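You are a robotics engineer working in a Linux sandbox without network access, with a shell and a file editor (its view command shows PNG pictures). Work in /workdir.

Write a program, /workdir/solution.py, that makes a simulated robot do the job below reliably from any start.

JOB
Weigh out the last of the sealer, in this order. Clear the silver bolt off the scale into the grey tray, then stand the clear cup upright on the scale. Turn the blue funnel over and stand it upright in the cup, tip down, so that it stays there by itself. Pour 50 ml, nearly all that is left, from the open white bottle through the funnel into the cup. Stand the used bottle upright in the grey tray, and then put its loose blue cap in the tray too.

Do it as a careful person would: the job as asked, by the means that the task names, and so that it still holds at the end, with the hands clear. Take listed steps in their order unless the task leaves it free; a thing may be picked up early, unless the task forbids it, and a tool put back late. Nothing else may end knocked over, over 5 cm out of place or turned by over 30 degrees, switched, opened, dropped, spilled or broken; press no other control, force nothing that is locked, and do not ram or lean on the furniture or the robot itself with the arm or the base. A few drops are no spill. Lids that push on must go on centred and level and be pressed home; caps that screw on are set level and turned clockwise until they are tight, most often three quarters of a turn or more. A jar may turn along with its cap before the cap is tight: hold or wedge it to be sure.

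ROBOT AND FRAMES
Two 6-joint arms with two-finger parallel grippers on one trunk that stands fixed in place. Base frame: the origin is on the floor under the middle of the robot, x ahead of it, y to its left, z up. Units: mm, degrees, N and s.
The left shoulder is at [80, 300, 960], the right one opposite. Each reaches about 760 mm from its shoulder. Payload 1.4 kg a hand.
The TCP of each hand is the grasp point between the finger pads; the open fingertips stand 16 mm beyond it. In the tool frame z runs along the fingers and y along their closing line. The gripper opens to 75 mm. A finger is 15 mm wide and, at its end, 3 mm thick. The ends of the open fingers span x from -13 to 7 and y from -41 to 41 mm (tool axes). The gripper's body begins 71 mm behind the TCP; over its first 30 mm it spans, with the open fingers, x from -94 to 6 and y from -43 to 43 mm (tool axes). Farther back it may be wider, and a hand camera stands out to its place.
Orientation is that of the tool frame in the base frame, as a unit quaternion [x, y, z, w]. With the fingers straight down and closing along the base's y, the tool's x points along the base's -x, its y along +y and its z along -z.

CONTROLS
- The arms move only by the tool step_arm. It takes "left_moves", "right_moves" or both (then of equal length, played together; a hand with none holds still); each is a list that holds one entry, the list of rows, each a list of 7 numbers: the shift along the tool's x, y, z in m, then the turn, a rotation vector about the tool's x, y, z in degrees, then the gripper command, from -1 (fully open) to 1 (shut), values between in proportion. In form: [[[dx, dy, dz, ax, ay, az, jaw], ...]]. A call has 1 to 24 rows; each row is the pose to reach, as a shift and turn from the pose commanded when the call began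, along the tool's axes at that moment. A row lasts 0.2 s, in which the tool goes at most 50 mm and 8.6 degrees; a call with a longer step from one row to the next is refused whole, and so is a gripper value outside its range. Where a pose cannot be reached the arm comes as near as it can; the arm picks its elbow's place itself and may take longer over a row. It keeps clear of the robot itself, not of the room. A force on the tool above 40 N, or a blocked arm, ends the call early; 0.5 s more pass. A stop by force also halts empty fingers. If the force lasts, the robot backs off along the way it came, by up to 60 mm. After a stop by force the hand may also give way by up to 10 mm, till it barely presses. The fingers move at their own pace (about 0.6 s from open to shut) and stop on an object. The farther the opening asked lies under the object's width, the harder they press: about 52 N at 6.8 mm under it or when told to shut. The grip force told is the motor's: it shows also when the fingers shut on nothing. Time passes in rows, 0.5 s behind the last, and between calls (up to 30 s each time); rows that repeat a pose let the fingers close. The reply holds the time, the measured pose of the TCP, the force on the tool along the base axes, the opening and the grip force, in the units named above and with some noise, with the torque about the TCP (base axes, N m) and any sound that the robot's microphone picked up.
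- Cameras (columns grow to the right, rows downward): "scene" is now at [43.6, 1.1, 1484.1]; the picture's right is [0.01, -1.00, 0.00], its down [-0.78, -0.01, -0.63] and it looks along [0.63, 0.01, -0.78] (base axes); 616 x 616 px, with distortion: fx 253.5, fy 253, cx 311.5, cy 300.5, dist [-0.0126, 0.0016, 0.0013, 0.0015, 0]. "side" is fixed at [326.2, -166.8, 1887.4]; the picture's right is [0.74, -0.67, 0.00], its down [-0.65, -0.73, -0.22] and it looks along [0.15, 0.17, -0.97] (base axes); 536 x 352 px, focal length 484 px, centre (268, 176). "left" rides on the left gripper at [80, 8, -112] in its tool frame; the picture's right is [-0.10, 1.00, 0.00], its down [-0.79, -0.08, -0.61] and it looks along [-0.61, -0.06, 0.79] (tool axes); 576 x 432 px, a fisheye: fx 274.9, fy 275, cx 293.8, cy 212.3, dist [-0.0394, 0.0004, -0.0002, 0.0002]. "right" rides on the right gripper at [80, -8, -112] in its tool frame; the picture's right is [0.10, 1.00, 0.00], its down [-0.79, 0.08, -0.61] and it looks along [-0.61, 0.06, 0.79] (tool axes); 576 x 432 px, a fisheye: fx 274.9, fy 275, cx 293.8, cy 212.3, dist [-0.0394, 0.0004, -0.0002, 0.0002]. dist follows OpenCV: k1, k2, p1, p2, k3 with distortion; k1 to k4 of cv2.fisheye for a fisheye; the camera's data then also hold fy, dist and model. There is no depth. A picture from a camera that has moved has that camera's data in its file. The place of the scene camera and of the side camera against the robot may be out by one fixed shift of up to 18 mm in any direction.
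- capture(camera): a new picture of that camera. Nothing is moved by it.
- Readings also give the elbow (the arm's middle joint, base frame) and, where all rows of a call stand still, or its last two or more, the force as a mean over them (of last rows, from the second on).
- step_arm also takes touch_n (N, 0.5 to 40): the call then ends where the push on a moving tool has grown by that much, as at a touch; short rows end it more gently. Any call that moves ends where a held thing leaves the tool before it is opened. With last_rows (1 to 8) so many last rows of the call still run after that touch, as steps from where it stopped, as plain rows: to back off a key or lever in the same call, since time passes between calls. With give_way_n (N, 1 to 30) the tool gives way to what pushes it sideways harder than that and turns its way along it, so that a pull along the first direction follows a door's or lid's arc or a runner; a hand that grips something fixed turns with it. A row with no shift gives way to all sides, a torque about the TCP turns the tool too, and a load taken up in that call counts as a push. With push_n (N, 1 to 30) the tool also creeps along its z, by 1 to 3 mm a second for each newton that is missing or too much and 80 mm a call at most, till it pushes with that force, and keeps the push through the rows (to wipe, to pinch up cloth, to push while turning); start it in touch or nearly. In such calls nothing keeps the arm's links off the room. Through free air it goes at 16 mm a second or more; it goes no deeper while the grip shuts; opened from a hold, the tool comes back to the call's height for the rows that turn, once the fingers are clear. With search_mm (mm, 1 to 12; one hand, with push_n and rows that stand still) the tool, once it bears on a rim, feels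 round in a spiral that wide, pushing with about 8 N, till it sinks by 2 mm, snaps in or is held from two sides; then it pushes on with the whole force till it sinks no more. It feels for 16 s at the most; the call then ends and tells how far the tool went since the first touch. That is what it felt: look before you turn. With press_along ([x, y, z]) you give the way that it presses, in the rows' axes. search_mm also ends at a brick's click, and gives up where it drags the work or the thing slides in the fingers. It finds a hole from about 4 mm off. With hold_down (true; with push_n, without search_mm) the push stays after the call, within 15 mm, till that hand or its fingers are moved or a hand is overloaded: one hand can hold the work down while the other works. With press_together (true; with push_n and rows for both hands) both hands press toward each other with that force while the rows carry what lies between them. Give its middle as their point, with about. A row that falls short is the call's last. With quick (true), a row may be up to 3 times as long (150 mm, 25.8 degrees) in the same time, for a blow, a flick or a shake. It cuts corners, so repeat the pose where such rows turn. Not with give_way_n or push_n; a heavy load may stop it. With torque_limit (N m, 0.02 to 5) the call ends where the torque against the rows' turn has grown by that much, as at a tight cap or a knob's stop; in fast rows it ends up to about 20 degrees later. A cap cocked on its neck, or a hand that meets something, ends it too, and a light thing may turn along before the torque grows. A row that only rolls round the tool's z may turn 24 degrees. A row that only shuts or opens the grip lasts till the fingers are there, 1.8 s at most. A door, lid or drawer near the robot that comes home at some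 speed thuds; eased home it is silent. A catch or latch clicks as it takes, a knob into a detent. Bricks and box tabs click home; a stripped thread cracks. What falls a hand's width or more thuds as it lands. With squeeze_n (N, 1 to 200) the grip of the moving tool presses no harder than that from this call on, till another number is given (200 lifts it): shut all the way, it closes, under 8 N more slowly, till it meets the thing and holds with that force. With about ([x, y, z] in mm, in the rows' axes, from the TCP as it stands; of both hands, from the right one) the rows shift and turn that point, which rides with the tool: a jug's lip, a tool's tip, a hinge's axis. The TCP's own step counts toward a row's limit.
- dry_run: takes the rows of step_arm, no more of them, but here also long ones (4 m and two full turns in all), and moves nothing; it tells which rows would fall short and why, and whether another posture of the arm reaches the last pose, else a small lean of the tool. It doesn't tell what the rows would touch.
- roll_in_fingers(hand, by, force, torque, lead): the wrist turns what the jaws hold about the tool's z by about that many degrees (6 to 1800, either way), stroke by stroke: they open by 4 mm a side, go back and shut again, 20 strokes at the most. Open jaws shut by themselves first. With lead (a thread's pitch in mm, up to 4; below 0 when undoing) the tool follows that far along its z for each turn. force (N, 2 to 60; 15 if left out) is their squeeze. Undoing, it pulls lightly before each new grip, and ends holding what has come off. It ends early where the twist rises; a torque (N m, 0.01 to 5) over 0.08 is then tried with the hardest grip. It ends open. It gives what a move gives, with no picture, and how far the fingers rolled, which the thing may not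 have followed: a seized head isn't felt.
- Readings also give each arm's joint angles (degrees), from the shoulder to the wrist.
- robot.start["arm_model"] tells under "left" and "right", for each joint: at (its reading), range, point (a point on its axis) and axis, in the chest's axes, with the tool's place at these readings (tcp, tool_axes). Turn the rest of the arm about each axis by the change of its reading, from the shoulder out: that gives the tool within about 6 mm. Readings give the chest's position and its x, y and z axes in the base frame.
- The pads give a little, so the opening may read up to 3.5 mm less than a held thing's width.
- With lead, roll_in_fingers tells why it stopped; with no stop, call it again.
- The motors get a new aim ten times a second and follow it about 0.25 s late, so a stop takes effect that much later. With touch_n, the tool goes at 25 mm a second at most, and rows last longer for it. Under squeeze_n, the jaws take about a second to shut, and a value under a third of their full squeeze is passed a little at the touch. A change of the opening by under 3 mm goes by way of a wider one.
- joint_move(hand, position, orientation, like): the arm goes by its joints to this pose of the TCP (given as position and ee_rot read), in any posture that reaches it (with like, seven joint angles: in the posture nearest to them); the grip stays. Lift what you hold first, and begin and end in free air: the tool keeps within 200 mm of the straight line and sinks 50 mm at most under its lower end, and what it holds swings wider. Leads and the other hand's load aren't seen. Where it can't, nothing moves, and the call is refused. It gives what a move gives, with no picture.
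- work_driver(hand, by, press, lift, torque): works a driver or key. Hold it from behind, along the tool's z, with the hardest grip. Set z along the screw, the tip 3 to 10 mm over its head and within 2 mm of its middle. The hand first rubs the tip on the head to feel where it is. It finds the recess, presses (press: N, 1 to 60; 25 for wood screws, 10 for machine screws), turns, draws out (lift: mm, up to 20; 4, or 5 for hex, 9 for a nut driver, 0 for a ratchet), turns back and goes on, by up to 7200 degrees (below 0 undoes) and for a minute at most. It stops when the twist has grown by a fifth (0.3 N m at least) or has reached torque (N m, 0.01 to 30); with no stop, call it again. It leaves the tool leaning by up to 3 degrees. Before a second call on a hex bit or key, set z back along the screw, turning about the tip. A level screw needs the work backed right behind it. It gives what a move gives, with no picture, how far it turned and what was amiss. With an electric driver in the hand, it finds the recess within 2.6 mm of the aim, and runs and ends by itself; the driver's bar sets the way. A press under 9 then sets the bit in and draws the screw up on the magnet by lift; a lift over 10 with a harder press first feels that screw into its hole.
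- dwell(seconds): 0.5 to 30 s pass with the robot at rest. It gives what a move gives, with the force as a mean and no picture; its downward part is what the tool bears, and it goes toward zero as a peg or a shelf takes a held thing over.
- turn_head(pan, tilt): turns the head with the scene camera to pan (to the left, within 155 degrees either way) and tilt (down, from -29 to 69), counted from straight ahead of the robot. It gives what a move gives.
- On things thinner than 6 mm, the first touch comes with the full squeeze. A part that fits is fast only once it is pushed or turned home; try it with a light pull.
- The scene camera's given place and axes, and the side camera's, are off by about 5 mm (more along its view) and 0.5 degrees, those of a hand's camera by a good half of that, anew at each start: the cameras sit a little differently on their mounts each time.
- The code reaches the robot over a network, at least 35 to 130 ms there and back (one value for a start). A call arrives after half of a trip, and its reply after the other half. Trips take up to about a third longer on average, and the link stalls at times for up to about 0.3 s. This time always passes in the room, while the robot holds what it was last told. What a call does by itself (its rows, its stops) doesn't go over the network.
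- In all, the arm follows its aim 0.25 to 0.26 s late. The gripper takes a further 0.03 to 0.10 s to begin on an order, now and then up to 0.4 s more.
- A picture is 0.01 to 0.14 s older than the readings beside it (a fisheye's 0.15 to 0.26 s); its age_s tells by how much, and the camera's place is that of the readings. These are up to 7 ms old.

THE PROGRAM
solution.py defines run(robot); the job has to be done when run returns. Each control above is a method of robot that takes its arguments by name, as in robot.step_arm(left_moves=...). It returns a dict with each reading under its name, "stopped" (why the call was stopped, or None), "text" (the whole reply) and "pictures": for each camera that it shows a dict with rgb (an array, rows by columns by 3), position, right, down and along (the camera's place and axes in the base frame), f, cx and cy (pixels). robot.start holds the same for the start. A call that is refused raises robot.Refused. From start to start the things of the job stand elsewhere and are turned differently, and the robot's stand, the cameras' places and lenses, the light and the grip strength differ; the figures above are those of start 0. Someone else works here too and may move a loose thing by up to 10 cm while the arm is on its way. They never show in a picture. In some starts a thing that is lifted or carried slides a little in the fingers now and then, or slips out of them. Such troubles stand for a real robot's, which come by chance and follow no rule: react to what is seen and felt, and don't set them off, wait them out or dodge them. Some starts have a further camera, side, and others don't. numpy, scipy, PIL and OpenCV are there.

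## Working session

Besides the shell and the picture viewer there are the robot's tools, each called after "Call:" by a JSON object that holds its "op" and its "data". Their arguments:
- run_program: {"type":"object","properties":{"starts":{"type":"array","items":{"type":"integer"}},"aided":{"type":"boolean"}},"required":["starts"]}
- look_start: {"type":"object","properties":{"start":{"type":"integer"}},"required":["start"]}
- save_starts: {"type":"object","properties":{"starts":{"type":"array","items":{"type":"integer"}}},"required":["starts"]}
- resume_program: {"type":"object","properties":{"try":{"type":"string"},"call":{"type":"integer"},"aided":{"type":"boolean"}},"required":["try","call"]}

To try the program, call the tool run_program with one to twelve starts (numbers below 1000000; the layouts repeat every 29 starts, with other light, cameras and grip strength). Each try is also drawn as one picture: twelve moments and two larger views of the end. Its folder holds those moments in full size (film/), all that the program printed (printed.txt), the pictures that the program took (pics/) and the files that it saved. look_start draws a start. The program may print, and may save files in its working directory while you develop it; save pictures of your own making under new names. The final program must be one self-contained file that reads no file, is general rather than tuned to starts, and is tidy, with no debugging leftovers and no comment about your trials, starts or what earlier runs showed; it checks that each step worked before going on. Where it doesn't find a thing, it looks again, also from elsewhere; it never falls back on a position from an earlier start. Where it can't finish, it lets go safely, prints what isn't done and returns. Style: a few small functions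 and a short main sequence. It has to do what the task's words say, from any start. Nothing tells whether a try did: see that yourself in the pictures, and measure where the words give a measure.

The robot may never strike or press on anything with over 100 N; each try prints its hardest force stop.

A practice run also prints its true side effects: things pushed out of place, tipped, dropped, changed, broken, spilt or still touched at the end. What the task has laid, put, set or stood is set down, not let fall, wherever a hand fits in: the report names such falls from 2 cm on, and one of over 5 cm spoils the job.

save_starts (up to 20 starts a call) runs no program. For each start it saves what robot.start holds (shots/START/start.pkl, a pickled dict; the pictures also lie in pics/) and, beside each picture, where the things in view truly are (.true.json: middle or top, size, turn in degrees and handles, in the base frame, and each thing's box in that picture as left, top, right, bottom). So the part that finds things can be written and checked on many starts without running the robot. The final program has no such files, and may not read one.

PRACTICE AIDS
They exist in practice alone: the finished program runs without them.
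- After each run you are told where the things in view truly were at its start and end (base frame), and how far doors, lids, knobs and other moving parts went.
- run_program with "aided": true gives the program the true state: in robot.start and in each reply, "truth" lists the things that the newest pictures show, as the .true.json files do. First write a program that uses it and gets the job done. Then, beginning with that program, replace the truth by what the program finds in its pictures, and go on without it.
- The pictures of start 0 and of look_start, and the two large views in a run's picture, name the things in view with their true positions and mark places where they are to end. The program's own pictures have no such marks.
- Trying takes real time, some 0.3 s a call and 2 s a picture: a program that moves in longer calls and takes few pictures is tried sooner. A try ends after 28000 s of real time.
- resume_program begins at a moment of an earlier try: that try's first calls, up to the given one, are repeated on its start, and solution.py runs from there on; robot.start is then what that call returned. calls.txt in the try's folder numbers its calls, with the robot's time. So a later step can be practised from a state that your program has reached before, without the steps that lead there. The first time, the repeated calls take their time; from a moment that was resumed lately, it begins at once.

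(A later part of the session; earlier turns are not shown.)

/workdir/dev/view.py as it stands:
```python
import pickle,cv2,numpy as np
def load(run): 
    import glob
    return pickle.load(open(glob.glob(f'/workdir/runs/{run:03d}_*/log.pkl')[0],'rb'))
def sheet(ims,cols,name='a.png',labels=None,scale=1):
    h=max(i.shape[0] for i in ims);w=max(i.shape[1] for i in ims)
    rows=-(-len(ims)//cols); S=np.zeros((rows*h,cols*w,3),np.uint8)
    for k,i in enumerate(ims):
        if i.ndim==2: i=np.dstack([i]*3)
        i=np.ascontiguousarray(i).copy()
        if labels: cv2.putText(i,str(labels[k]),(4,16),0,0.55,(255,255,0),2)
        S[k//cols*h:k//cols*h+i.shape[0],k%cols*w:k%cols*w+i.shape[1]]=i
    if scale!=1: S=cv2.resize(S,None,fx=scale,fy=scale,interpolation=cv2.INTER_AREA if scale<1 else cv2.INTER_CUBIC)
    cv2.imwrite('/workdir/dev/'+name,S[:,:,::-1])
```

```bash
cd /workdir; cat dev/p6_task.py
```

```text
# ---------------------------------------------------------------- picking and placing

TOP_MERIT = 400


def backed(T, mm):
    return T @ pose((0, 0, -mm))


def merit(arm, T, gap, load=None, ignore=(), ways=()):
    """How good a tool pose is for reach and for room, with the shifts that lead to it; below 0 it will not do."""
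    poses = [T] + [moved(T, way) for way in ways]
    reach, room = min(arm.slack(T) - 2, *map(arm.slack, poses)), 23
    for P in poses:
        if min(reach, room) >= 0:
            room = min(room, arm.room(P, gap, load, ignore, landing=True) + 3)
    return -1 if min(reach, room) < 0 else TOP_MERIT - 2 * max(12 - reach, 0) - (23 - room) ** 3 / 70


def best(options, what):
    """The option with the highest merit among (merit, option)."""
    value, option = max(options, key=SCORE, default=(-1, None))
    if value < 0:
        raise Trouble(f"no room or no reach {what}")
    return option


Grip = namedtuple("Grip", "cost T skew opening widths standoff")
# For things that stand: the heights to aim at and the pitches of the hand, best first; how far it stops short of its
# aim; its opening; the range of held widths; the length of the approach.
HOLDS = {cup: ([(48, pitch) for pitch in (55, 50, 60, 45, 65, 40)], 0, 75, (52, 70), 65),
         funnel: ([(98, pitch) for pitch in (40, 45, 35, 50, 30)], 0, 45, (7, 18), 60),
         cap: ([(11, pitch) for pitch in (66, 74, 58, 82, 50)], 8, 60, (27, 36), 45),
         bottle: ([(95, 17), (105, 14), (105, 22), (88, 21), (105, 27), (78, 26)], 0, 75, (58, 69), 65)}
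SQUEEZE = {bolt: 35, cup: 20, funnel: 35, bottle: 35, cap: 25}


def bolt_grips(place):
    """Ways to take the bolt: end to end, or by its shank, which turns square to fingers that are set askew."""
    over, found = pose(place, turn("z", bearing(bolt.T[:3, 2]))), []
    pitches, skews = range(42, 80, 6), range(-30, 31, 15)
    for side, pitch in product((90, -90), pitches):
        T = over @ pose((0, -5 * np.sign(side), 0), aim(side, pitch))
        found.append(Grip(abs(pitch - 60) / 5 + 12, T, 0, 75, (50, 62), 45))
    for (side, at), pitch, skew in product(((0, -5), (0, -12), (180, 2), (180, 12)), pitches, skews):
        T = over @ pose((at, 0, 0), aim(side + skew, pitch))
        found.append(Grip(abs(pitch - 60) / 5 + abs(skew) + abs(at) / 3, T, skew, 36 + abs(skew) / 4, (5, 21), 45))
    return found


def grips(arm, thing):
    """Ways to take a thing at rest."""
    foot = np.array([*middle(thing)[:2], floor_at(middle(thing))])
    if thing is bolt:
        return bolt_grips(foot + UP * 15)
    (holds, short, *rest), found = HOLDS[thing], []
    for (rank, (height, pitch)), swing in product(enumerate(holds), range(-60, 61, 15)):
        T = pose(foot + UP * height, aim(arm.heading(foot) + swing, pitch))
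        found.append(Grip(2 * rank + abs(swing) / 10, backed(T, short), 0, *rest))
    return found


def hold(thing, T, skew):
    """Pose of the tool in the frame of a thing, once the fingers have closed at T."""
    return inv(thing.T) @ moved(T, 0, -UP * skew)


def laid(thing, grip, place, yaw, nod=0):
    """Pose in which a thing touches down, with the hand steeper by nod; a funnel held by its rim goes on its side."""
    T = resting(thing, place, yaw) @ grip @ pose(axes=turn("y", nod)) @ inv(grip)
    if thing is funnel and grip[2, 3] < 40:
        T = T @ pose((-50, 0, 0), turn("y", 113) @ turn("z", 180 - bearing(grip[:3, 3])))
    return moved(T, UP * (floor_at(place) - put(T, thing.skin)[:, 2].min()))


def landing(arm, thing, grip, width, spots):
    """The best (merit, pose of the thing) for putting a thing held by grip down at one of spots, each (cost, place)."""
    heading, gap = bearing((laid(thing, grip, spots[0][1], 0) @ grip)[:3, 2]), release_gap(width)
    nods = (0, 8, 16) if thing is bolt else (0,)
    options = [(cost + abs(swing) / 10 + nod / 4, laid(thing, grip, place, arm.heading(place) + swing - heading, nod))
               for (cost, place), swing, nod in product(spots, range(-75, 76, 15), nods)]
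    found = (-1, thing.T)
    for cost, P in sorted(((cost + crowding(thing, P), P) for cost, P in options), key=SCORE):
        T = P @ grip
        value = TOP_MERIT
        if value - cost > found[0]:
            value = merit(arm, T, gap, (thing, grip), ways=[UP * 30, UP * 60])
        if value - cost > found[0]:
            value = min(value, merit(arm, backed(T, 55), gap, ignore=[thing], ways=[25 * T[:3, 2]]))
            found = max(found, (value - cost, P), key=SCORE)
    return found


def rate_grips(arm, thing, spots=None):
    """The grips that will do for a thing, as (merit, grip), given that it is then to be put down at one of spots."""
    options = sorted(((merit(arm, g.T, g.opening, ignore=[thing], ways=[-g.standoff * g.T[:3, 2]]) - g.cost, g)
                      for g in grips(arm, thing)), key=SCORE)
    kinds = {(round(g.T[2, 2], 2), g.widths): (value, g) for value, g in options if value >= 0}
    if not spots:
        return list(kinds.values())
    ends = [(value, landing(arm, thing, hold(thing, g.T, g.skew), np.mean(g.widths), spots(arm, thing))[0], g)
            for value, g in kinds.values()]
    return [((value + end) / 2, g) for value, end, g in ends if end >= 0]


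def release_gap(width):
    return min(width + 12, 75)


def approach(bench, arm, thing, grip):
    """Bring the open fingers round a thing, looking again and again on the way. Tell whether it stayed where it was."""
    arm.opening, before, place, axis = grip.opening, backed(grip.T, grip.standoff), middle(thing), thing.T[:3, 2]
    above, around = moved(before, UP * max(80, .7 * thing.height)), backed(grip.T, 6)
    for move, T in ((arm.travel, above), (arm.glide, before), (arm.glide, around)):
        move(moved(T, middle(thing) - place))
        bench.look(arm, thing)
        if size(middle(thing) - place) > 12 or size(np.cross(axis, thing.T[:3, 2])) > .25:
            if T is around:
                arm.glide(before)
            return False
    arm.settle(moved(grip.T, middle(thing) - place))
    return True


def pick(bench, arm, thing, spots=None):
    for _ in range(5):
        grip = best(rate_grips(arm, thing, spots), f"for the {arm.side} hand to move the {thing.name}")
        if approach(bench, arm, thing, grip):
            arm.close_on(thing, grip.widths, SQUEEZE[thing])
            arm.grip = hold(thing, arm.T, grip.skew)
            arm.glide(moved(arm.target, UP * 30), 10)
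            return
    raise Trouble(f"the {thing.name} keeps moving")


def set_down(bench, arm, spots, *watched):
    """Put what the hand holds down at the best of its spots, let go, draw back and see that it is there."""
    thing = arm.held
    for looks in range(5):
        option = landing(arm, thing, arm.grip, arm.gap, spots(arm, thing))
        T = best([option], f"to put the {thing.name} down") @ arm.grip
        above = moved(T, UP * 60)
        if looks and arm.is_near(above):
            break
        arm.travel(above)
        bench.look(arm, *watched)
    else:
        raise Trouble(f"the place for the {thing.name} keeps changing")
    arm.glide(above)
    arm.settle(moved(T, UP * 10), 2)
    arm.glide(moved(T, -UP), 5)
    arm.open(release_gap(arm.gap))
    thing.T = resting(thing, middle(thing), bearing(thing.T[:3, 2 if thing is bolt else 0]))
    arm.glide(backed(arm.target, 55))
    arm.glide(moved(arm.target, UP * 40))
    bench.look(arm, thing)


TRAY_GRID = np.array(list(product(range(-65, 66, 13), range(-39, 40, 13), [0])))
TRAY_PLAN = {}


def rehearse(arm, thing, places):
    """Imagine a thing put down at the best of these places in the tray, and tell the merit of that."""
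    holds, spots = [arm.grip], [(0, put(tray.T, place)) for place in places]
    if arm.held is not thing:
        holds = {round(g.T[2, 2], 2): hold(thing, g.T, 0) for g in grips(arm, thing)}.values()
    value, thing.T = max((landing(arm, thing, grip, 2 * thing.radius(10), spots) for grip in holds), key=SCORE)
    return value


def share_tray(arm):
    """Plan the places in the tray that leave most room to put down the bottle and, beside it, the cap."""
    was, top = (bottle.T, cap.T), 0
    for place in product((-50, 50, -38, 38, -13, 13), (-24, 24), [0]):
        value = rehearse(arm, bottle, [place])
        if value >= 0 and value + TOP_MERIT > top + 3:
            value += rehearse(arm, cap, [p for p in TRAY_GRID if size(p - place) > 80 and not (p % 26).any()])
            if value > top:
                top = value
                TRAY_PLAN.update({thing: put(inv(tray.T), thing.T[:3, 3]) for thing in (bottle, cap)})
        bottle.T, cap.T = was


def crowding(thing, T):
    """How much the bolt at T would be in the way of the things that go into the tray after it."""
    places = TRAY_PLAN.values() if thing is bolt else ()
    gaps = [size((put(T, thing.skin) - put(tray.T, place))[:, :2]).min() for place in places]
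    return sum(min(max(52 - gap, 0) ** 2 / 5, 80) for gap in gaps)


def tray_spots(arm, thing):
    weight = 1 if thing is bottle else .1
    return [(weight * size(place - TRAY_PLAN.get(thing, place)), put(tray.T, place)) for place in TRAY_GRID]


def pan_spots(arm, thing):
    """The middle of the pan, drawn toward the right arm so that it can pour into the cup, or reach the bolt."""
    place = put(scale.T, (0, 18, 0))
    way = (min(arm.base, arm.other.base, key=lambda base: base[1]) - place) * (1, 1, 0)
    return [(0, place + way / size(way) * (62 if thing is bolt else np.clip((size(way) - 590) / 3, 0, 30)))]


def bench_spots(arm, thing):
    """Places on the bare bench, the better the nearer they are to the front of the scale."""
    places = [np.array([x, y, BENCH]) for x in range(340, 620, 30) for y in range(-320, 321, 40)]
    return [(size(place - put(scale.T, (0, -170, 0))) / 8, place) for place in places
            if not any(on_top(box, place, -50) for box in (scale, tray, *KEEP_OUT))]


def prospect(arm, thing, spots):
    return max([-1] + [value for value, _ in rate_grips(arm, thing, spots)])


def take(bench, arm, thing, spots=None):
    """Get a thing into a hand; where that hand is cramped or cannot reach it, it is first put in a better place."""
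    if not bench.holder(thing):
        direct = prospect(arm, thing, spots)
        relay = pan_spots if thing is bolt and on_top(scale, middle(bolt)) else bench_spots
        for helper in (arm, arm.other):
            if direct + 35 < TOP_MERIT and direct + 35 < prospect(helper, thing, relay):
                pick(bench, helper, thing, relay)
                set_down(bench, helper, relay)
                bench.park()
                break
        pick(bench, arm, thing, spots)
    return bench.holder(thing)


# ---------------------------------------------------------------- the steps of the job

def stow(bench, thing):
    set_down(bench, take(bench, bench.right, thing, tray_spots), tray_spots, tray)


def clear_bolt(bench):
    share_tray(bench.right)
    stow(bench, bolt)


def stow_bottle(bench):
    share_tray(bench.right)
    stow(bench, bottle)


def stow_cap(bench):
    stow(bench, cap)


def stand_cup(bench):
    set_down(bench, take(bench, bench.left, cup, pan_spots), pan_spots, scale)


PINCH = pose((51, 0, 11), turn("y", -32) @ turn("z", -90) @ turn("y", -38))


def pass_funnel(bench):
    """The left hand, holding the spout, turns the funnel's mouth to the right hand, which pinches the rim."""
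    left, right = bench.arms
    offers = [pose((470, 90, 990), aim(-105, -170, spin)) @ pose(-UP * 50) @ left.grip for spin in range(0, 360, 10)]
    left.travel(max(offers, key=left.slack))
    bench.look(left)
    pinch = max((pose(axes=turn("z", a)) @ PINCH for a in range(40, 321, 10)), key=lambda P: right.slack(funnel.T @ P))
    right.opening = 36
    right.travel(backed(funnel.T @ pinch, 60))
    for standoff in (40, 0):
        bench.look(right)
        right.settle(backed(funnel.T @ pinch, standoff), 2)
    right.close_on(funnel, (2, 12), SQUEEZE[funnel])
    left.open(45)
    left.glide(backed(left.target, 60))
    bench.look(right)
    bench.park()


def over_cup(arm, yaw, height):
    """Tool pose with the funnel's tip this high over its seat. Higher up it leans toward the hand, to spare reach."""
    across = turn("z", bearing((seated(yaw) @ arm.grip)[:3, 2]))[:, 1]
    spout = moved(seated(yaw) @ pose(UP * funnel.height), UP * height, -across * max(height - 15, 0) / 6)
    return spout @ pose(-UP * funnel.height) @ arm.grip


def seat_funnel(bench):
    """Stand the funnel on its tip in the middle of the cup."""
    arm = bench.right
    options = [(min(merit(arm, over_cup(arm, yaw, height), 50, ignore=[funnel]) for height in (0, 45, 95))
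                + arm.slack(over_cup(arm, yaw, 0)) / 10, yaw) for yaw in range(0, 360, 5)]
    yaw = best(options, "to put the funnel in the cup")
    arm.travel(over_cup(arm, yaw, 95))
    for height, within in ((80, 3), (15, 2.5), (5, 1)):
        bench.look(arm, cup)
        arm.settle(over_cup(arm, yaw, height), within)
    arm.glide(over_cup(arm, yaw, 0), 3)
    arm.open(16)
    arm.open(50)
    arm.glide(backed(arm.target, 50), 8)
    funnel.lost = True


def stand_funnel(bench):
    if take(bench, bench.left, funnel) is bench.left:
        pass_funnel(bench)
    seat_funnel(bench)


def tip(axes, by):
    """A bottle's axes after tipping it further by so many degrees."""
    return Rotation.from_rotvec(turn("z", bearing(axes[:, 2]))[:, 1] * by, degrees=True).as_matrix() @ axes


def pouring(arm, axes, height):
    """Tool pose that holds the bottle with these axes and its mouth this high over the funnel's."""
    return pose(funnel.T[:3, 3] + UP * height, axes) @ pose(-UP * (bottle.height + 8)) @ arm.grip


def stream_room(arm, T):
    """How far the stream passes from a hand that holds the bottle at T."""
    hand = put(T, np.vstack(hand_parts(arm.gap)[:3])) - put(T @ inv(arm.grip), UP * bottle.height)
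    return size(hand[hand[:, 2] < -8, :2]).min(initial=99)


def plan_pour(arm):
    """The axes of the level bottle, and the least height of its mouth, that leave the arm free to tip it and dry."""
    options = []
    for swing, spin in product(range(40, 161, 10), range(-110, -19, 10)):
        level = aim(arm.heading(middle(funnel)) + swing, 0, spin - bearing(arm.grip[:3, 2]))
        for height in range(45, 105, 5):
            poses = [pouring(arm, tip(level, by), height + lift) for by, lift in ((19, 0), (10, 0), (0, 0), (-20, 30))]
            reach, dry = min(map(arm.slack, poses)), min(stream_room(arm, T) for T in poses[:2])
            if reach > 1 and dry > 15 and min(arm.room(T, arm.gap, (bottle, arm.grip)) for T in poses) > 19:
                options.append((100 - height + 2 * min(reach, 10) + 2 * min(dry, 30), (level, height)))
                break
    return best(options, "to pour")


def reading_places(arm):
    """Poses from which a free hand's camera sees the scale's display."""
    poses = [pose(put(scale.T, (*DISPLAY, 205)) - turn("z", heading)[:, 0] * away, aim(heading, 62))
             for away in (150, 190, 230) for heading in (-65, -85, -45)]
    return [T for T in poses if arm.slack(T) > 3 and arm.room(T, arm.gap) > 25]


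def read_scale(bench):
    """What the scale shows; where that is not legible, the free hand looks from other places."""
    for T in reading_places(bench.left) + [bench.rest_pose(bench.left)]:
        for arm in bench.arms:
            grams = read_display(bench.look(arm))
            if grams is not None:
                return grams
        bench.left.travel(T)
    raise Trouble("the scale's display is not legible")


def weigh(bench, enough=np.inf):
    """Watch the scale till it stands still, or shows enough."""
    readings = [read_scale(bench)]
    while readings[-1] < enough and readings[-3:].count(readings[-1]) < 3 and len(readings) < 15:
        bench.left.wait(.6)
        readings.append(read_scale(bench))
    return readings[-1]


def pour(bench):
    """Tip the bottle in ever smaller steps till the scale has gained the dose."""
    arm = take(bench, bench.right, bottle, tray_spots)
    bench.look(arm)
    if arm.grip[2, 3] > 119:  # it hangs by its shoulder, where it can swing
        set_down(bench, arm, bench_spots)
        return pour(bench)
    level, height = plan_pour(arm)
    arm.travel(pouring(arm, tip(level, -20), height + 30))
    bench.look(arm, cup, funnel)
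    try:
        for lift in (20, 0):
            arm.settle(pouring(arm, tip(level, -3), height + lift), 5)
        for T in reading_places(bench.left)[:1]:
            bench.left.travel(T)
        grams = weigh(bench)
        bench.tare = grams if bench.tare is None else bench.tare
        for _ in range(25):
            missing = bench.tare + DOSE - grams
            if missing <= 0 or tilt(bottle.T) > 122:
                break
            arm.grams = GRAMS[bottle] - DOSE + missing
            bench.look(arm)
            arm.settle(pouring(arm, tip((arm.target @ inv(arm.grip))[:3, :3], np.clip(missing / 6, 1, 3)), height), 7)
            grams = max(grams, weigh(bench, bench.tare + DOSE))
    finally:
        way_back = [pouring(arm, tip(level, by), height + lift) for by, lift in ((-2, 15), (-20, 30))]
        arm.follow([arm.target, *way_back], 15)
    bench.poured = weigh(bench) - bench.tare
    print(f"The scale has gained {bench.poured} g of sealer.")


def to_do(bench):
    """The steps that are not done, in their order, going by what was last seen: (words, thing, step)."""
    def placed(thing, box):
        return not (thing.lost or box.lost or bench.holder(thing)) and rests(thing, box)

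    steps = [("clear the bolt into the tray", bolt, clear_bolt, placed(bolt, tray)),
             ("stand the cup on the scale", cup, stand_cup, placed(cup, scale) and tilt(cup.T) < 10),
             ("stand the funnel in the cup", funnel, stand_funnel, placed(funnel, scale) and tilt(funnel.T) > 158),
             (f"pour {DOSE} ml", bottle, pour, bench.poured >= DOSE - 2),
             ("stand the bottle in the tray", bottle, stow_bottle, placed(bottle, tray) and tilt(bottle.T) < 10),
             ("put the cap in the tray", cap, stow_cap, placed(cap, tray))]
    return [step[:3] for step in steps if not step[3]]


def attempt(bench, step, tries=1):
    """Do a step and tell whether it went through; after a mishap, free the empty hands and lift both clear."""
    for _ in range(tries):
        try:
            step(bench)
            return True
        except (Trouble, bench.robot.Refused) as trouble:
            print("Trouble:", trouble)
        for arm in bench.arms:
            for move in (arm.view, arm.draw_back):
                with suppress(Trouble, bench.robot.Refused):
                    move()
    return False


def free_hands(bench, keep=None):
    for arm in bench.arms:
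        if arm.held not in (None, keep):
            set_down(bench, arm, bench_spots)
    bench.park()


def work(bench):
    """Look the bench over and do the first step that is not done, till none is left or one keeps failing."""
    bench.survey()
    while to_do(bench) and bench.begun.count(to_do(bench)[0]) < 5:
        bench.begun.append(to_do(bench)[0])
        _, thing, step = bench.begun[-1]
        free_hands(bench, keep=thing)
        attempt(bench, step)
        bench.survey()


def run(robot):
    bench = Bench(robot)
    if attempt(bench, Bench.wake, 2):
        attempt(bench, work, 3)
        attempt(bench, free_hands, 2)
    for words, _, _ in to_do(bench):
        print("Not done:", words)
```

```bash
cd /workdir; ls runs/032_start339 runs/032_start339/film; for s in 336 338 339 341 342 344; do echo "== $s"; cat runs/032_start$s/printed.txt; done
```

```text
runs/032_start339:
calls.txt
film
film.png
pics
printed.txt
solution.py

runs/032_start339/film:
00_0s.png
01_58s.png
02_108s.png
03_133s.png
04_159s.png
05_198s.png
06_276s.png
07_326s.png
08_405s.png
09_479s.png
10_613s.png
11_665s.png
== 336
Trouble: the right hand missed the bolt
The scale has gained 50 g of sealer.
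== 338
Trouble: the right hand missed the bolt
The scale has gained 51 g of sealer.
== 339
The scale has gained 51 g of sealer.
Trouble: the place for the cap keeps changing
Trouble: the place for the cap keeps changing
Trouble: the place for the cap keeps changing
Trouble: the place for the cap keeps changing
== 341
Trouble: the right hand missed the bolt
The scale has gained 51 g of sealer.
Trouble: the place for the cap keeps changing
== 342
Trouble: the right arm stopped: stopped in row 5 (right hand): the held thing left the tool; the commanded pose is now the measured one
The scale has gained 51 g of sealer.
== 344
Trouble: the bolt slipped out of the right hand
The scale has gained 51 g of sealer.
```

```bash
cd /workdir; cat dev/p4_arm.py dev/p5_look.py
```

```text
# ---------------------------------------------------------------- an arm

class Arm:
    """Poses given to it are true ones. They differ from its readings by a bias, which its camera keeps track of:
    the offsets of the six joints, then the shift and the spin of the shoulder."""

    def __init__(self, robot, side):
        self.robot, self.side, self.other = robot, side, None
        self.base = np.add(robot.start["chest position"], [*robot.start["arm_model"][side]["point"][0][:2], 0])
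        self.held, self.grip, self.width, self.grams, self.opening = None, None, 0.0, 0, 75.0
        self.bias, self.shoulder = np.zeros(12), pose(self.base)
        self.doubt = np.diag([1, 1, 1.5, 3, 3, 3, 14, 14, 8, .5, .5, .1]) ** 2
        self.note(robot.start)
        self.rest_here()
        self.seen_at = self.q
        self.mount = inv(self.reading) @ View(robot.start["pictures"][side]).T

    def posed(self, q, bias):
        return moved(pose(self.base), bias[6:9], bias[9:]) @ forward(q + bias[:6])[0]

    def joints(self, T):
        return inverse(inv(self.shoulder) @ T, LIMITS[0, 2] + self.bias[2] - .1) - self.bias[:6]

    @property
    def target(self):
        return self.posed(self.goal, self.bias)

    def rest_here(self):
        self.told, self.goal, self.trim = self.reading, self.q, np.zeros(6)

    def note(self, reply):
        """Take the arm's readings from a reply."""
        axes = Rotation.from_quat(reply[self.side + "_ee_rot"]).as_matrix()
        self.reading = pose(reply[self.side + "_position"], axes)
        self.q, self.gap = inverse(pose(-self.base) @ self.reading), reply[self.side + "_finger_gap"]
        self.borne = reply[self.side + "_ft_force"][2] > 6
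        if self.side + " hand" in (reply.get("stopped") or ""):
            self.rest_here()
        self.update()

    def wait(self, seconds):
        reply = self.robot.dwell(seconds=seconds)
        self.note(reply)
        self.other.note(reply)

    def update(self):
        self.T = self.posed(self.q, self.bias)
        self.cloud = cKDTree(np.vstack(self.parts(self.T, self.gap)))
        if self.held:
            self.held.T = self.T @ inv(self.grip)

    def sway(self):
        """How the pose of the camera changes with each part of the bias."""
        swayed = [self.posed(self.q, self.bias + e) @ self.mount for e in np.eye(12) / 10]
        return np.array([np.r_[between(self.T @ self.mount, T)] for T in swayed]).T * 10

    def learn(self, view, left_over):
        """Correct the bias by the pose that was found for the camera, with the covariance left_over."""
        for _ in range(3):
            H = self.sway()
            gain = self.doubt @ H.T @ np.linalg.inv(H @ self.doubt @ H.T)
            self.bias = self.bias + gain @ np.r_[between(self.T @ self.mount, view.T)]
            self.shoulder = moved(pose(self.base), self.bias[6:9], self.bias[9:])
            self.update()
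        self.doubt = self.doubt - gain @ (H @ self.doubt @ H.T - left_over) @ gain.T

    def is_near(self, T):
        return (size(between(self.T, T)) < (15, 10)).all()

    def heading(self, place):
        return bearing(place - self.base)

    def slack(self, T):
        """Degrees that the joints have to spare at T."""
        q = self.joints(T)
        return min((q - LIMITS[0]).min(), (LIMITS[1] - q).min())

    def parts(self, T, gap):
        """The hand's parts, the wrist and the forearm at T, each as points."""
        wrist, elbow = put(self.shoulder, forward(self.joints(T) + self.bias[:6])[1:])
        ball = np.vstack([np.eye(3), -np.eye(3)]) * 44
        links = [np.vstack([p + ball for p in np.linspace(wrist, end, n)])
                 for end, n in ((put(T, -WRIST_TO_TCP), 2), (elbow, 6))]
        return [put(T, part) for part in hand_parts(gap)] + links

    def room(self, T, gap, load=None, ignore=(), landing=False):
        """Least distance from the arm at T, with its load (thing, grip), to anything else."""
        parts = self.parts(T, gap)
        low = np.vstack(parts[:2] + ([put(T @ inv(load[1]), load[0].skin)] if load else []))
        points = np.vstack([low] + parts[2:])
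        leeway = 20 * landing * (np.arange(len(points)) < len(low))
        x, y, z = self.base + put(forward(self.joints(T))[0], (85, 0, -120))
        from_trunk = min(max(x - 180, abs(y) - 168, z - 875), max(x - 146, z - 970))
        room = min((points[:, 2] - BENCH + leeway).min(), from_trunk, 60)
        button.T = scale.T @ pose((*BUTTON, 0))
        for thing in {*known(), *KEEP_OUT, button} - {*ignore, load and load[0]}:
            room = min(room, (thing.distance(points) + leeway * (thing is scale)).min() - 3 * (thing.height > 60))
        if self.other not in ignore:
            room = min(room, self.other.cloud.query(points, distance_upper_bound=110)[0].min() - 50)
        return room

    def commands(self, poses):
        """What to command for poses: each joint is led by its friction in the way that it goes, and by its sag."""
        qs = [self.joints(T).clip(*LIMITS) for T in poses]
        for q, step in zip(qs, np.gradient(qs, axis=0) if qs[1:] else [0]):
            lack = (FRICTION - np.sign(step) * self.trim).clip(0, FRICTION)
            self.goal, self.trim = q, self.trim + np.clip(3 * step, -lack, lack)
            lift = np.array([forward(q + e)[0][2, 3] for e in np.eye(6)]) - forward(q)[0][2, 3]
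            sag = SOFTNESS * lift * (self.grams if self.held else 0)
            yield pose(self.base) @ forward((q + self.trim + sag).clip(*LIMITS))[0]

    def play(self, poses, **options):
        """Go through poses, one a row."""
        for first in range(0, len(poses), 24):
            commands = list(self.commands(poses[first:first + 24]))
            steps = [between(np.eye(4), inv(self.told) @ T) for T in commands]
            rows = [np.r_[shift / 1000, spin, 1 - self.opening / 37.5].tolist() for shift, spin in steps]
            reply = self.robot.step_arm(**{self.side + "_moves": [rows]}, **options)
            self.note(reply)
            self.told = commands[-1]
            short = (size(between(self.reading, self.told)) > (12, 4)).any()
            if reply["stopped"] or "out of reach" in reply["text"]:
                self.rest_here()
                if reply["stopped"] or short:
                    raise Trouble(f"the {self.side} arm stopped: {reply['stopped'] or 'out of reach'}")
            self.check_grip()

    def check_grip(self):
        """Tell from the opening whether a thing has left the fingers, or the bottle has slid down toward its neck."""
        if self.held and self.gap < min(self.width / 2, 4):
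            thing, self.held = self.held, None
            thing.T, thing.lost = resting(thing, middle(thing), 0), True
            raise Trouble(f"the {thing.name} slipped out of the {self.side} hand")
        if self.held is bottle and self.gap < self.width - 5:
            height = np.interp(self.gap, (28, 34, 60), (153, 146, 124))
            self.grip, self.width = moved(self.grip, UP * (height - self.grip[2, 3])), self.gap
            self.update()
            raise Trouble(f"the bottle slid down in the {self.side} hand")

    def follow(self, poses, speed):
        """Go along closely spaced poses at up to speed mm a row, easing in and out."""
        steps = [between(a, b) for a, b in zip(poses, poses[1:])]
        rate = min(6.5, speed / 3)
        run = np.cumsum([0] + [max(size(shift) / speed, size(spin) / rate, 1e-6) for shift, spin in steps])
        pace = np.minimum(np.arange(1, run[-1] + 3) / 3, 1)
        pace = np.cumsum(np.minimum(pace, pace[::-1]))
        at = np.interp(pace / pace[-1] * run[-1], run, np.arange(len(run))).clip(0, len(steps) - 1e-6)
        self.play([moved(poses[int(k)], *(k % 1) * np.array(steps[int(k)])) for k in at])

    def glide(self, T, speed=15):
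        self.follow([self.target, T], speed)

    def settle(self, T, within=1.5):
        """Go to T and take up the sag and friction of the joints, unless something bears the hand up."""
        self.glide(T)
        for _ in range(4):
            if size(between(self.T, T)[0]) < within or self.borne:
                return
            miss = self.joints(T) - self.q
            lead = np.maximum(np.sign(miss) * (self.trim + miss), .6 * FRICTION).clip(0, 2.5)
            self.trim = np.where(abs(miss) > .08, np.sign(miss) * lead, self.trim)
            self.play([T])

    def route(self, T, ignore):
        """The lowest clear way to T, straight in the joints between a rise and a descent."""
        load, ends = self.held and (self.held, self.grip), [self.target, T]
        ways, rooms = [], [self.room(E, self.gap, load, ignore) for E in ends]
        for level in np.arange(0, 320, 30) + min(E[2, 3] for E in ends):
            raised = [moved(E, UP * max(0, level - E[2, 3])) for E in ends]
            qs = [self.joints(E).clip(*LIMITS) for E in (ends[0], *raised, T)]
            way = [self.posed(q, self.bias) for a, b in zip(qs, qs[1:])
                   for q in np.linspace(a, b, int(abs(a - b).max() / 2.5) + 2)[1:]]
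            wanted = [min(25, *(room - 3 + size(between(W, E)[0]) / 5 for E, room in zip(ends, rooms))) for W in way]
            tight = min(self.room(W, self.gap, load, ignore) - room for W, room in zip(way, wanted))
            ways.append((tight, [ends[0], *way]))
            if tight >= 0:
                break
        tight, way = max(ways, key=SCORE)
        if tight < -15:
            raise Trouble(f"no clear way for the {self.side} arm")
        return way

    def travel(self, T, ignore=()):
        way = self.route(T, ignore)
        self.trim = self.trim.clip(-FRICTION, FRICTION)
        self.follow(way, 25 if self.held else 33)

    def open(self, opening):
        self.held, self.opening = None, opening
        self.play([self.target])

    def draw_back(self):
        """Lift the hand clear; an empty one first opens and backs off."""
        if not self.held:
            self.open(min(max(self.opening, self.gap + 25), 75))
        if self.T[2, 3] < 1050:
            T = moved(self.T if self.held else backed(self.T, 45), UP * 10)
            self.follow([self.target, T, moved(T, UP * 50)], 10)

    def close_on(self, thing, widths, squeeze):
        """Grip a thing, which has to leave an opening within widths."""
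        self.opening = 0.0
        self.play([self.target], squeeze_n=squeeze)
        self.wait(.5)
        if not widths[0] <= self.gap <= widths[1]:
            thing.lost = thing is not self.other.held
            raise Trouble(f"the {self.side} hand missed the {thing.name}")
        self.held, self.grip, self.width, self.grams = thing, inv(thing.T) @ self.T, self.gap, GRAMS.get(thing, 0)

    def view(self):
        """A picture from its camera. The bias has grown less certain with the way that the joints have gone."""
        self.wait(.5)
        self.check_grip()
        view = View(self.robot.capture(camera=self.side)["pictures"][self.side])
        way, self.seen_at = min(.15 + abs(self.q - self.seen_at).max() / 60, 1), self.q
        self.doubt = self.doubt + np.diag(np.repeat([.2, .5, 2, 0], 3) * way) ** 2
        view.T, view.doubt = self.T @ self.mount, self.sway() @ self.doubt @ self.sway().T
        return view

    def calibrate(self, view):
        """Find how the camera sits on the hand, from the open fingers in its picture."""
        open_fingers.T = self.T
        adjust([view], [open_fingers], {view: spread(2, .3)}, (5, 4, 3, 2, 1.5, 1.5))
        self.mount = inv(self.T) @ view.T

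    def unveil(self, view):
        """Leave the two arms out of this hand's picture."""
        for part in self.parts(self.T, self.gap)[:4] + self.other.parts(self.other.T, self.other.gap):
            view.cover(view.open, part)
        return view


# ---------------------------------------------------------------- keeping track of the things

SURE = {scale: .55, tray: .48, funnel: .45, bottle: .4, cap: .55, cup: .5, bolt: .32}
WHOLE_BENCH = list(product(range(300, 800, 100), range(-500, 500, 100)))
# Where an empty hand waits and looks on from: ahead, to its own side, height, and its turn toward the middle.
LOOKOUTS = [(340, 330, 1090, 30), (420, 210, 1100, 20), (330, 400, 1060, 55)]


def seated(yaw, lean=0, toward=0):
    """Pose of the funnel on its tip in the cup. From a lean of 7.5 degrees on, its cone rests on the rim."""
    seat = cup.T[:3, 3] + UP * (3.5 + lean / 10) - turn("z", toward)[:, 0] * max(lean - 7.5, 0) * 1.8
    axes = turn("z", toward) @ turn("y", lean) @ turn("z", yaw - toward) @ turn("x", 180)
    return pose(seat, axes) @ pose(-UP * funnel.height)


def haunts(thing):
    """Places to look for a thing afresh: the bolt on the scale, the rest all over."""
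    return put(scale.T, square(40, 80)) if thing is bolt else WHOLE_BENCH


def whereabouts(thing):
    """Places around where a thing last was."""
    return haunts(thing) if thing.T is None else middle(thing) + square(100, 100)


def locate(thing, views, places):
    """Leave a thing at its likeliest pose at rest near any of places, and tell how well that is borne out."""
    if thing is scale:
        return fit_scale(views, places)
    if thing is bolt:
        return fit_bolt(views, [place[:2] + shift[:2] for place in np.array(places) for shift in square(25, 50)])
    if thing is funnel and thing.T is not None and tilt(thing.T) > 150 and on_top(scale, middle(thing)):
        poses = [seated(bearing(thing.T[:3, 0]), *lean) for lean in product((1, 8, 13, 18), range(0, 360, 20))]
        found = [T for view in views for T in scan(view, thing, poses, square(6, 3))[:2]]
        fit = best_fit(views, thing, found, spread((5, 5, 1), 4))
        if fit > .8 * SURE[thing]:
            return fit
    yaws = {tray: np.arange(0, 180, 7.5), funnel: range(0, 360, 20)}
    poses = [resting(thing, place, yaw) for place in places for yaw in yaws.get(thing, [0])]
    found = [T for view in views for T in scan(view, thing, poses, square(49, 7) if thing in yaws else square(48, 4))]
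    return best_fit(views, thing, [resting(thing, T[:3, 3], bearing(T[:3, 0])) for T in found])


def search(thing, views, places):
    """Look for a thing near any of places and tell whether it is seen. It stays as it was unless it clearly is."""
    was, load = thing.T, [x for x in known() if thing in (scale, tray) and thing.T is not None and rests(x, thing)]
    rival = 0 if thing.lost or thing is bolt else support(views, thing)[0]
    fit = locate(thing, views, places)
    if was is None:
        expected = thing is bolt and rests(bolt, scale)
    else:
        expected = size(middle(thing) - put(was, UP * thing.height / 2)) < 15
    if fit < (.7 * SURE[thing] if expected else max(SURE[thing], rival + .2)):
        thing.T = was
        return False
    if thing is tray and was is not None and thing.T[:3, 0] @ was[:3, 0] < 0:
        thing.T = moved(thing.T, 0, UP * 180)
    for x in () if expected else load:
        x.T = thing.T @ inv(was) @ x.T
    thing.lost = False
    return True


def in_doubt(thing, views):
    """Whether pictures show the place of a thing without bearing it out well."""
    fit, shown = support(views, thing)
    return shown > .3 and fit < SURE[thing]


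class Bench:
    """The robot with its two arms and its cameras."""

    def __init__(self, robot):
        self.robot, self.left, self.right = robot, Arm(robot, "left"), Arm(robot, "right")
        self.left.other, self.right.other = self.right, self.left
        self.arms, self.head = (self.left, self.right), None
        self.tare, self.poured, self.begun = None, 0, []

    def rest_pose(self, arm, lookout=LOOKOUTS[0]):
        (x, y, z, inward), side = lookout, np.sign(arm.base[1])
        return pose((x, y * side, z), aim(-inward * side, 58))

    def park(self, lookout=LOOKOUTS[0]):
        for arm in self.arms:
            if not arm.held and size(between(arm.T, self.rest_pose(arm, lookout))[0]) > 45:
                arm.travel(self.rest_pose(arm, lookout))
                arm.open(75)

    def holder(self, thing):
        return next((arm for arm in self.arms if arm.held is thing), None)

    def landmarks(self):
        return [thing for thing in known() if not (thing.lost or thing is bolt or self.holder(thing))]

    def overview(self):
        view = View(self.robot.capture(camera="scene")["pictures"]["scene"])
        view.T = view.T if self.head is None else self.head
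        for arm in self.arms:
            for part in arm.parts(arm.T, arm.gap):
                view.cover(view.open, part)
        return view

    def wake(self):
        """Raise the hands, find everything, and bring the three cameras into agreement."""
        for arm in self.arms:
            rest = self.rest_pose(arm)
            arm.follow([arm.T, moved(arm.T, UP * 45, (0, -4, 0)), pose((*arm.T[:2, 3], 1060), aim(0, 65)), rest], 35)
        for pan, nod in ((0, 55), (20, 45), (-20, 62)):
            self.robot.turn_head(pan=pan, tilt=nod)
            top = self.overview()
            if search(scale, [top], WHOLE_BENCH):
                break
        else:
            raise Trouble("the scale was not found")
        for thing in (funnel, bottle, tray, cap, cup):
            search(thing, [top], WHOLE_BENCH)
        things, hands = self.landmarks(), [arm.view() for arm in self.arms]
        adjust([top], things, {top: spread(15, .6), **dict.fromkeys(things, 25 * SLIDING)}, (2, 1.5, 1, 1))
        for arm, view in zip(self.arms, hands):
            arm.calibrate(view)
            align(arm.unveil(view), things, view.doubt)
        free = {**dict.fromkeys([top, *hands], spread(8, 1)), **dict.fromkeys(things, SLIDING), scale: spread(0, 0)}
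        doubts = adjust([top, *hands], things, free)
        self.head = top.T
        for arm, view in zip(self.arms, hands):
            arm.learn(view, doubts[view])
        for box, offset in KEEP_OUT.items():
            box.T = pose(scale.T[:3, 3] + offset)
        for thing in (bottle, tray, cap, cup, bolt):
            search(thing, [top, *hands], haunts(thing))

    def survey(self):
        """Take the empty hands out of the way and look for what is not where it was, from more places if need be."""
        loose = [thing for thing in THINGS if not self.holder(thing)]
        for lookout in LOOKOUTS:
            self.park(lookout)
            views = [self.overview()]
            unsure = [thing for thing in loose if thing.lost or thing is not bolt and in_doubt(thing, views)]
            views += [self.look(arm) for arm in self.arms if unsure]
            for thing in unsure:
                if not search(thing, views, whereabouts(thing)) and thing.lost:
                    search(thing, views, WHOLE_BENCH if lookout is LOOKOUTS[-1] else haunts(thing))
            if not any(thing.lost for thing in loose):
                return
        raise Trouble("not found: " + ", ".join(thing.name for thing in loose if thing.lost))

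    def look(self, arm, *watched):
        """Correct the pose of a hand, of what is held and of the things it sees; the watched ones have to be there."""
        view = arm.unveil(arm.view())
        guess = view.T
        align(view, self.landmarks(), view.doubt)
        for thing in watched:
            self.keep_in_sight(thing, view)
        sound = [thing for thing in self.landmarks() if support([view], thing)[0] > .7 * SURE[thing]]
        free = {view: view.doubt, **{thing: SLIDING / (8 if thing in watched else 150) for thing in sound}}
        arm.learn(view, adjust([view], sound, free, (2.5, 2, 1.5, 1, 1), {view: guess})[view])
        for holder in self.arms:
            if holder.held:
                self.check_load(holder, view)
        return view

    def keep_in_sight(self, thing, view):
        """Follow a thing that someone may have moved."""
        if thing is bolt:
            sight = view.T[:3, 3] - middle(bolt)
            if rests(bolt, tray):
                search(bolt, [view], [middle(bolt)])
            elif sight[2] > .45 * size(sight):
                bolt.lost = not search(bolt, [view], whereabouts(bolt))
        elif in_doubt(thing, [view]):
            views = [self.overview(), view]
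            thing.lost = not search(thing, views, whereabouts(thing)) and support(views, thing)[0] < .7 * SURE[thing]
        if thing.lost:
            raise Trouble(f"the {thing.name} is out of sight")

    def check_load(self, arm, view):
        """See how a thing sits in the fingers: as it did, or sagged, or slid down and turned between their pads."""
        thing, was = arm.held, arm.held.T
        if thing not in (funnel, bottle) or size(between(view.T, was)[0]) > 300:
            return
        fits = [(best_fit([view], thing, [was], spread(3, 1.5), (3, 2, 1.5, 1)), thing.T),
                (best_fit([view], thing, [was], spread(25, 25), (12, 9, 6, 4, 3, 2, 1.5, 1)) - .06, thing.T)]
        if fits[0][0] < .5 and size(between(view.T, arm.T @ arm.mount)[0]) < 5:
            slid = [arm.T @ pose(axes=turn("y", by)) @ inv(arm.grip) @ pose(-UP * mm)
                    for by, mm in product(range(-25, 26, 5), range(0, 70, 10))]
            likely = scan(view, thing, slid, square(10, 2.5) @ arm.T[:3, [0, 2, 1]].T)
            fits.append((best_fit([view], thing, likely, spread(4, 3)) - .12, thing.T))
        thing.T = max(fits, key=SCORE)[1]
        arm.grip = inv(thing.T) @ arm.T
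```

View /workdir/runs/032_start339/film.png

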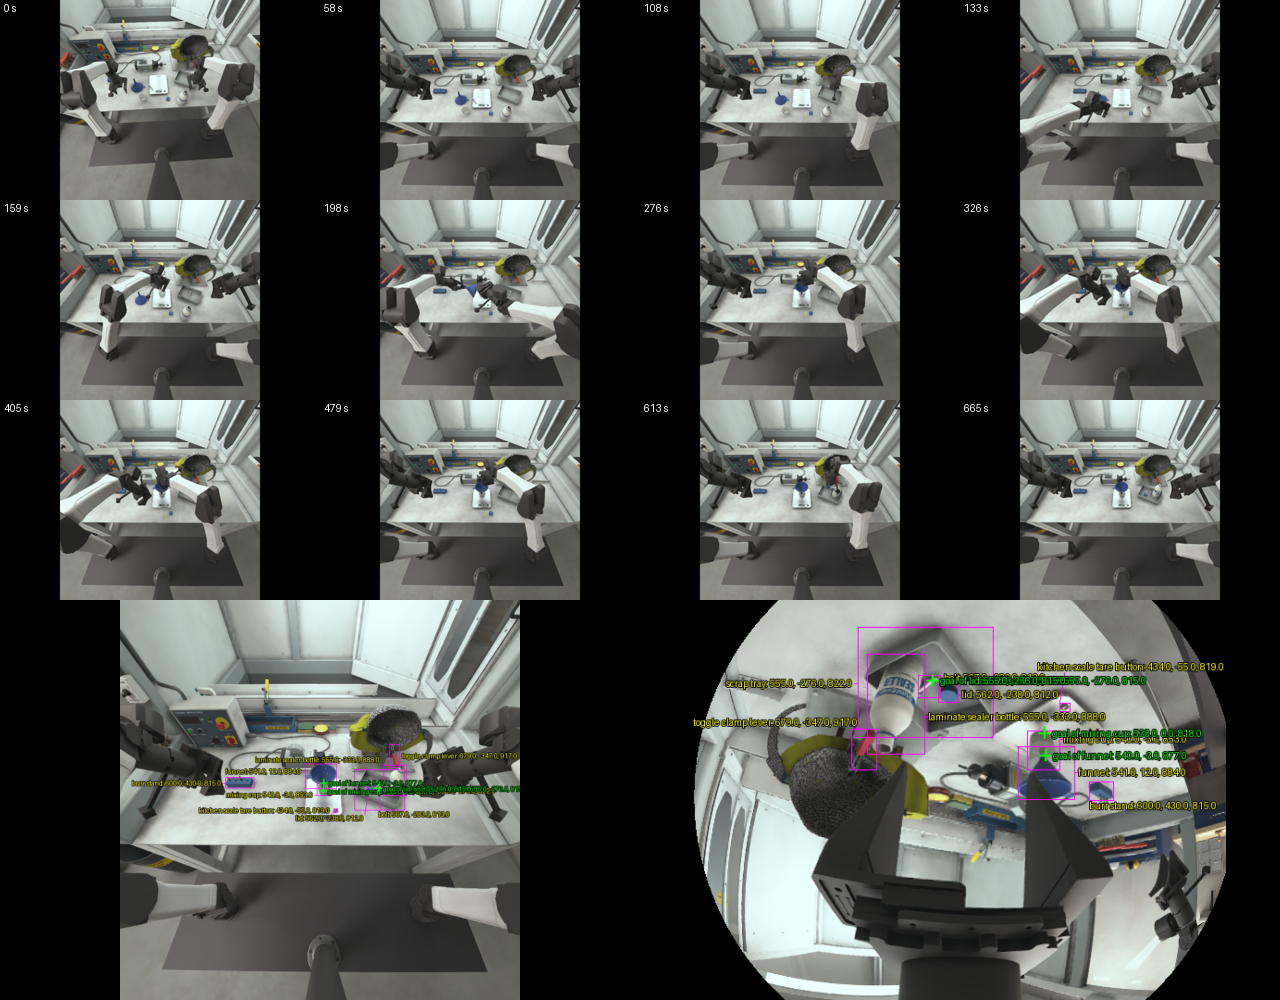

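```bash
cd /workdir; cat dev/pf.py; wc -l runs/032_start339/calls.txt; tail -150 runs/032_start339/calls.txt | cut -c1-160 | head -60; ls runs/032_start339/pics | tail -50 | tr '\n' ' '
```

```text
# python3 pf.py 19.305 390 393 ...   pictures from pics/
import sys,glob,cv2
from view import sheet
r,_,st=sys.argv[1].partition('.')
d=glob.glob(f'/workdir/runs/{int(r):03d}_start{st}')[0]
A=sys.argv[2:]
ims=[]
for a in A:
    im=cv2.imread(glob.glob(f'{d}/pics/{int(a):03d}_*.png')[0])[:,:,::-1]
    if im.shape[0]==616: im=cv2.resize(im[180:396,164:452+0],None,fx=2,fy=2,interpolation=cv2.INTER_CUBIC)
    ims.append(im)
sheet(ims,min(3,len(A)),labels=A,scale=.85 if len(A)>2 else 1.2)
478 runs/032_start339/calls.txt
329 479.5 s capture
330 489.1 s step_arm
331 489.9 s step_arm
332 491.0 s dwell
333 491.1 s capture
334 492.9 s step_arm
335 494.7 s step_arm
336 495.4 s step_arm
337 496.2 s step_arm
338 497.8 s step_arm
339 499.1 s step_arm
340 500.9 s step_arm
341 502.4 s step_arm
342 503.5 s dwell
343 503.6 s capture
344 506.9 s step_arm
345 507.7 s step_arm
346 507.7 s capture
347 514.0 s step_arm
348 515.0 s dwell
349 515.1 s capture
350 517.8 s step_arm
351 518.9 s dwell
352 518.9 s capture
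353 520.9 s step_arm
354 522.0 s dwell
355 522.0 s capture
356 523.7 s step_arm
357 524.4 s step_arm
358 527.0 s step_arm
359 528.1 s dwell
360 529.7 s step_arm
361 534.0 s step_arm
362 535.1 s dwell
363 535.2 s capture
364 537.6 s step_arm
365 538.7 s dwell
366 538.8 s capture
367 541.3 s step_arm
368 542.4 s dwell
369 542.5 s capture
370 544.9 s step_arm
371 545.9 s dwell
372 546.0 s capture
373 548.5 s step_arm
374 549.5 s dwell
375 549.6 s capture
376 551.0 s dwell
377 551.1 s capture
378 551.9 s step_arm
379 553.0 s dwell
380 553.1 s capture
381 555.3 s step_arm
382 555.4 s capture
383 556.5 s dwell
384 556.6 s capture
385 558.0 s dwell
386 558.1 s capture
387 562.5 s step_arm
388 563.5 s dwell
444_left.json 444_left.png 446_right.json 446_right.png 449_right.json 449_right.png 452_right.json 452_right.png 455_right.json 455_right.png 458_right.json 458_right.png 461_right.json 461_right.png 463_left.json 463_left.png 466_right.json 466_right.png 468_scene.json 468_scene.png 470_left.json 470_left.png 472_right.json 472_right.png 475_right.json 475_right.png 478_right.json 478_right.png 481_right.json 481_right.png 484_right.json 484_right.png 487_right.json 487_right.png 489_left.json 489_left.png 492_right.json 492_right.png 494_scene.json 494_scene.png 496_left.json 496_left.png 498_right.json 498_right.png 501_right.json 501_right.png 509_right.json 509_right.png 512_scene.json 512_scene.png 
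```

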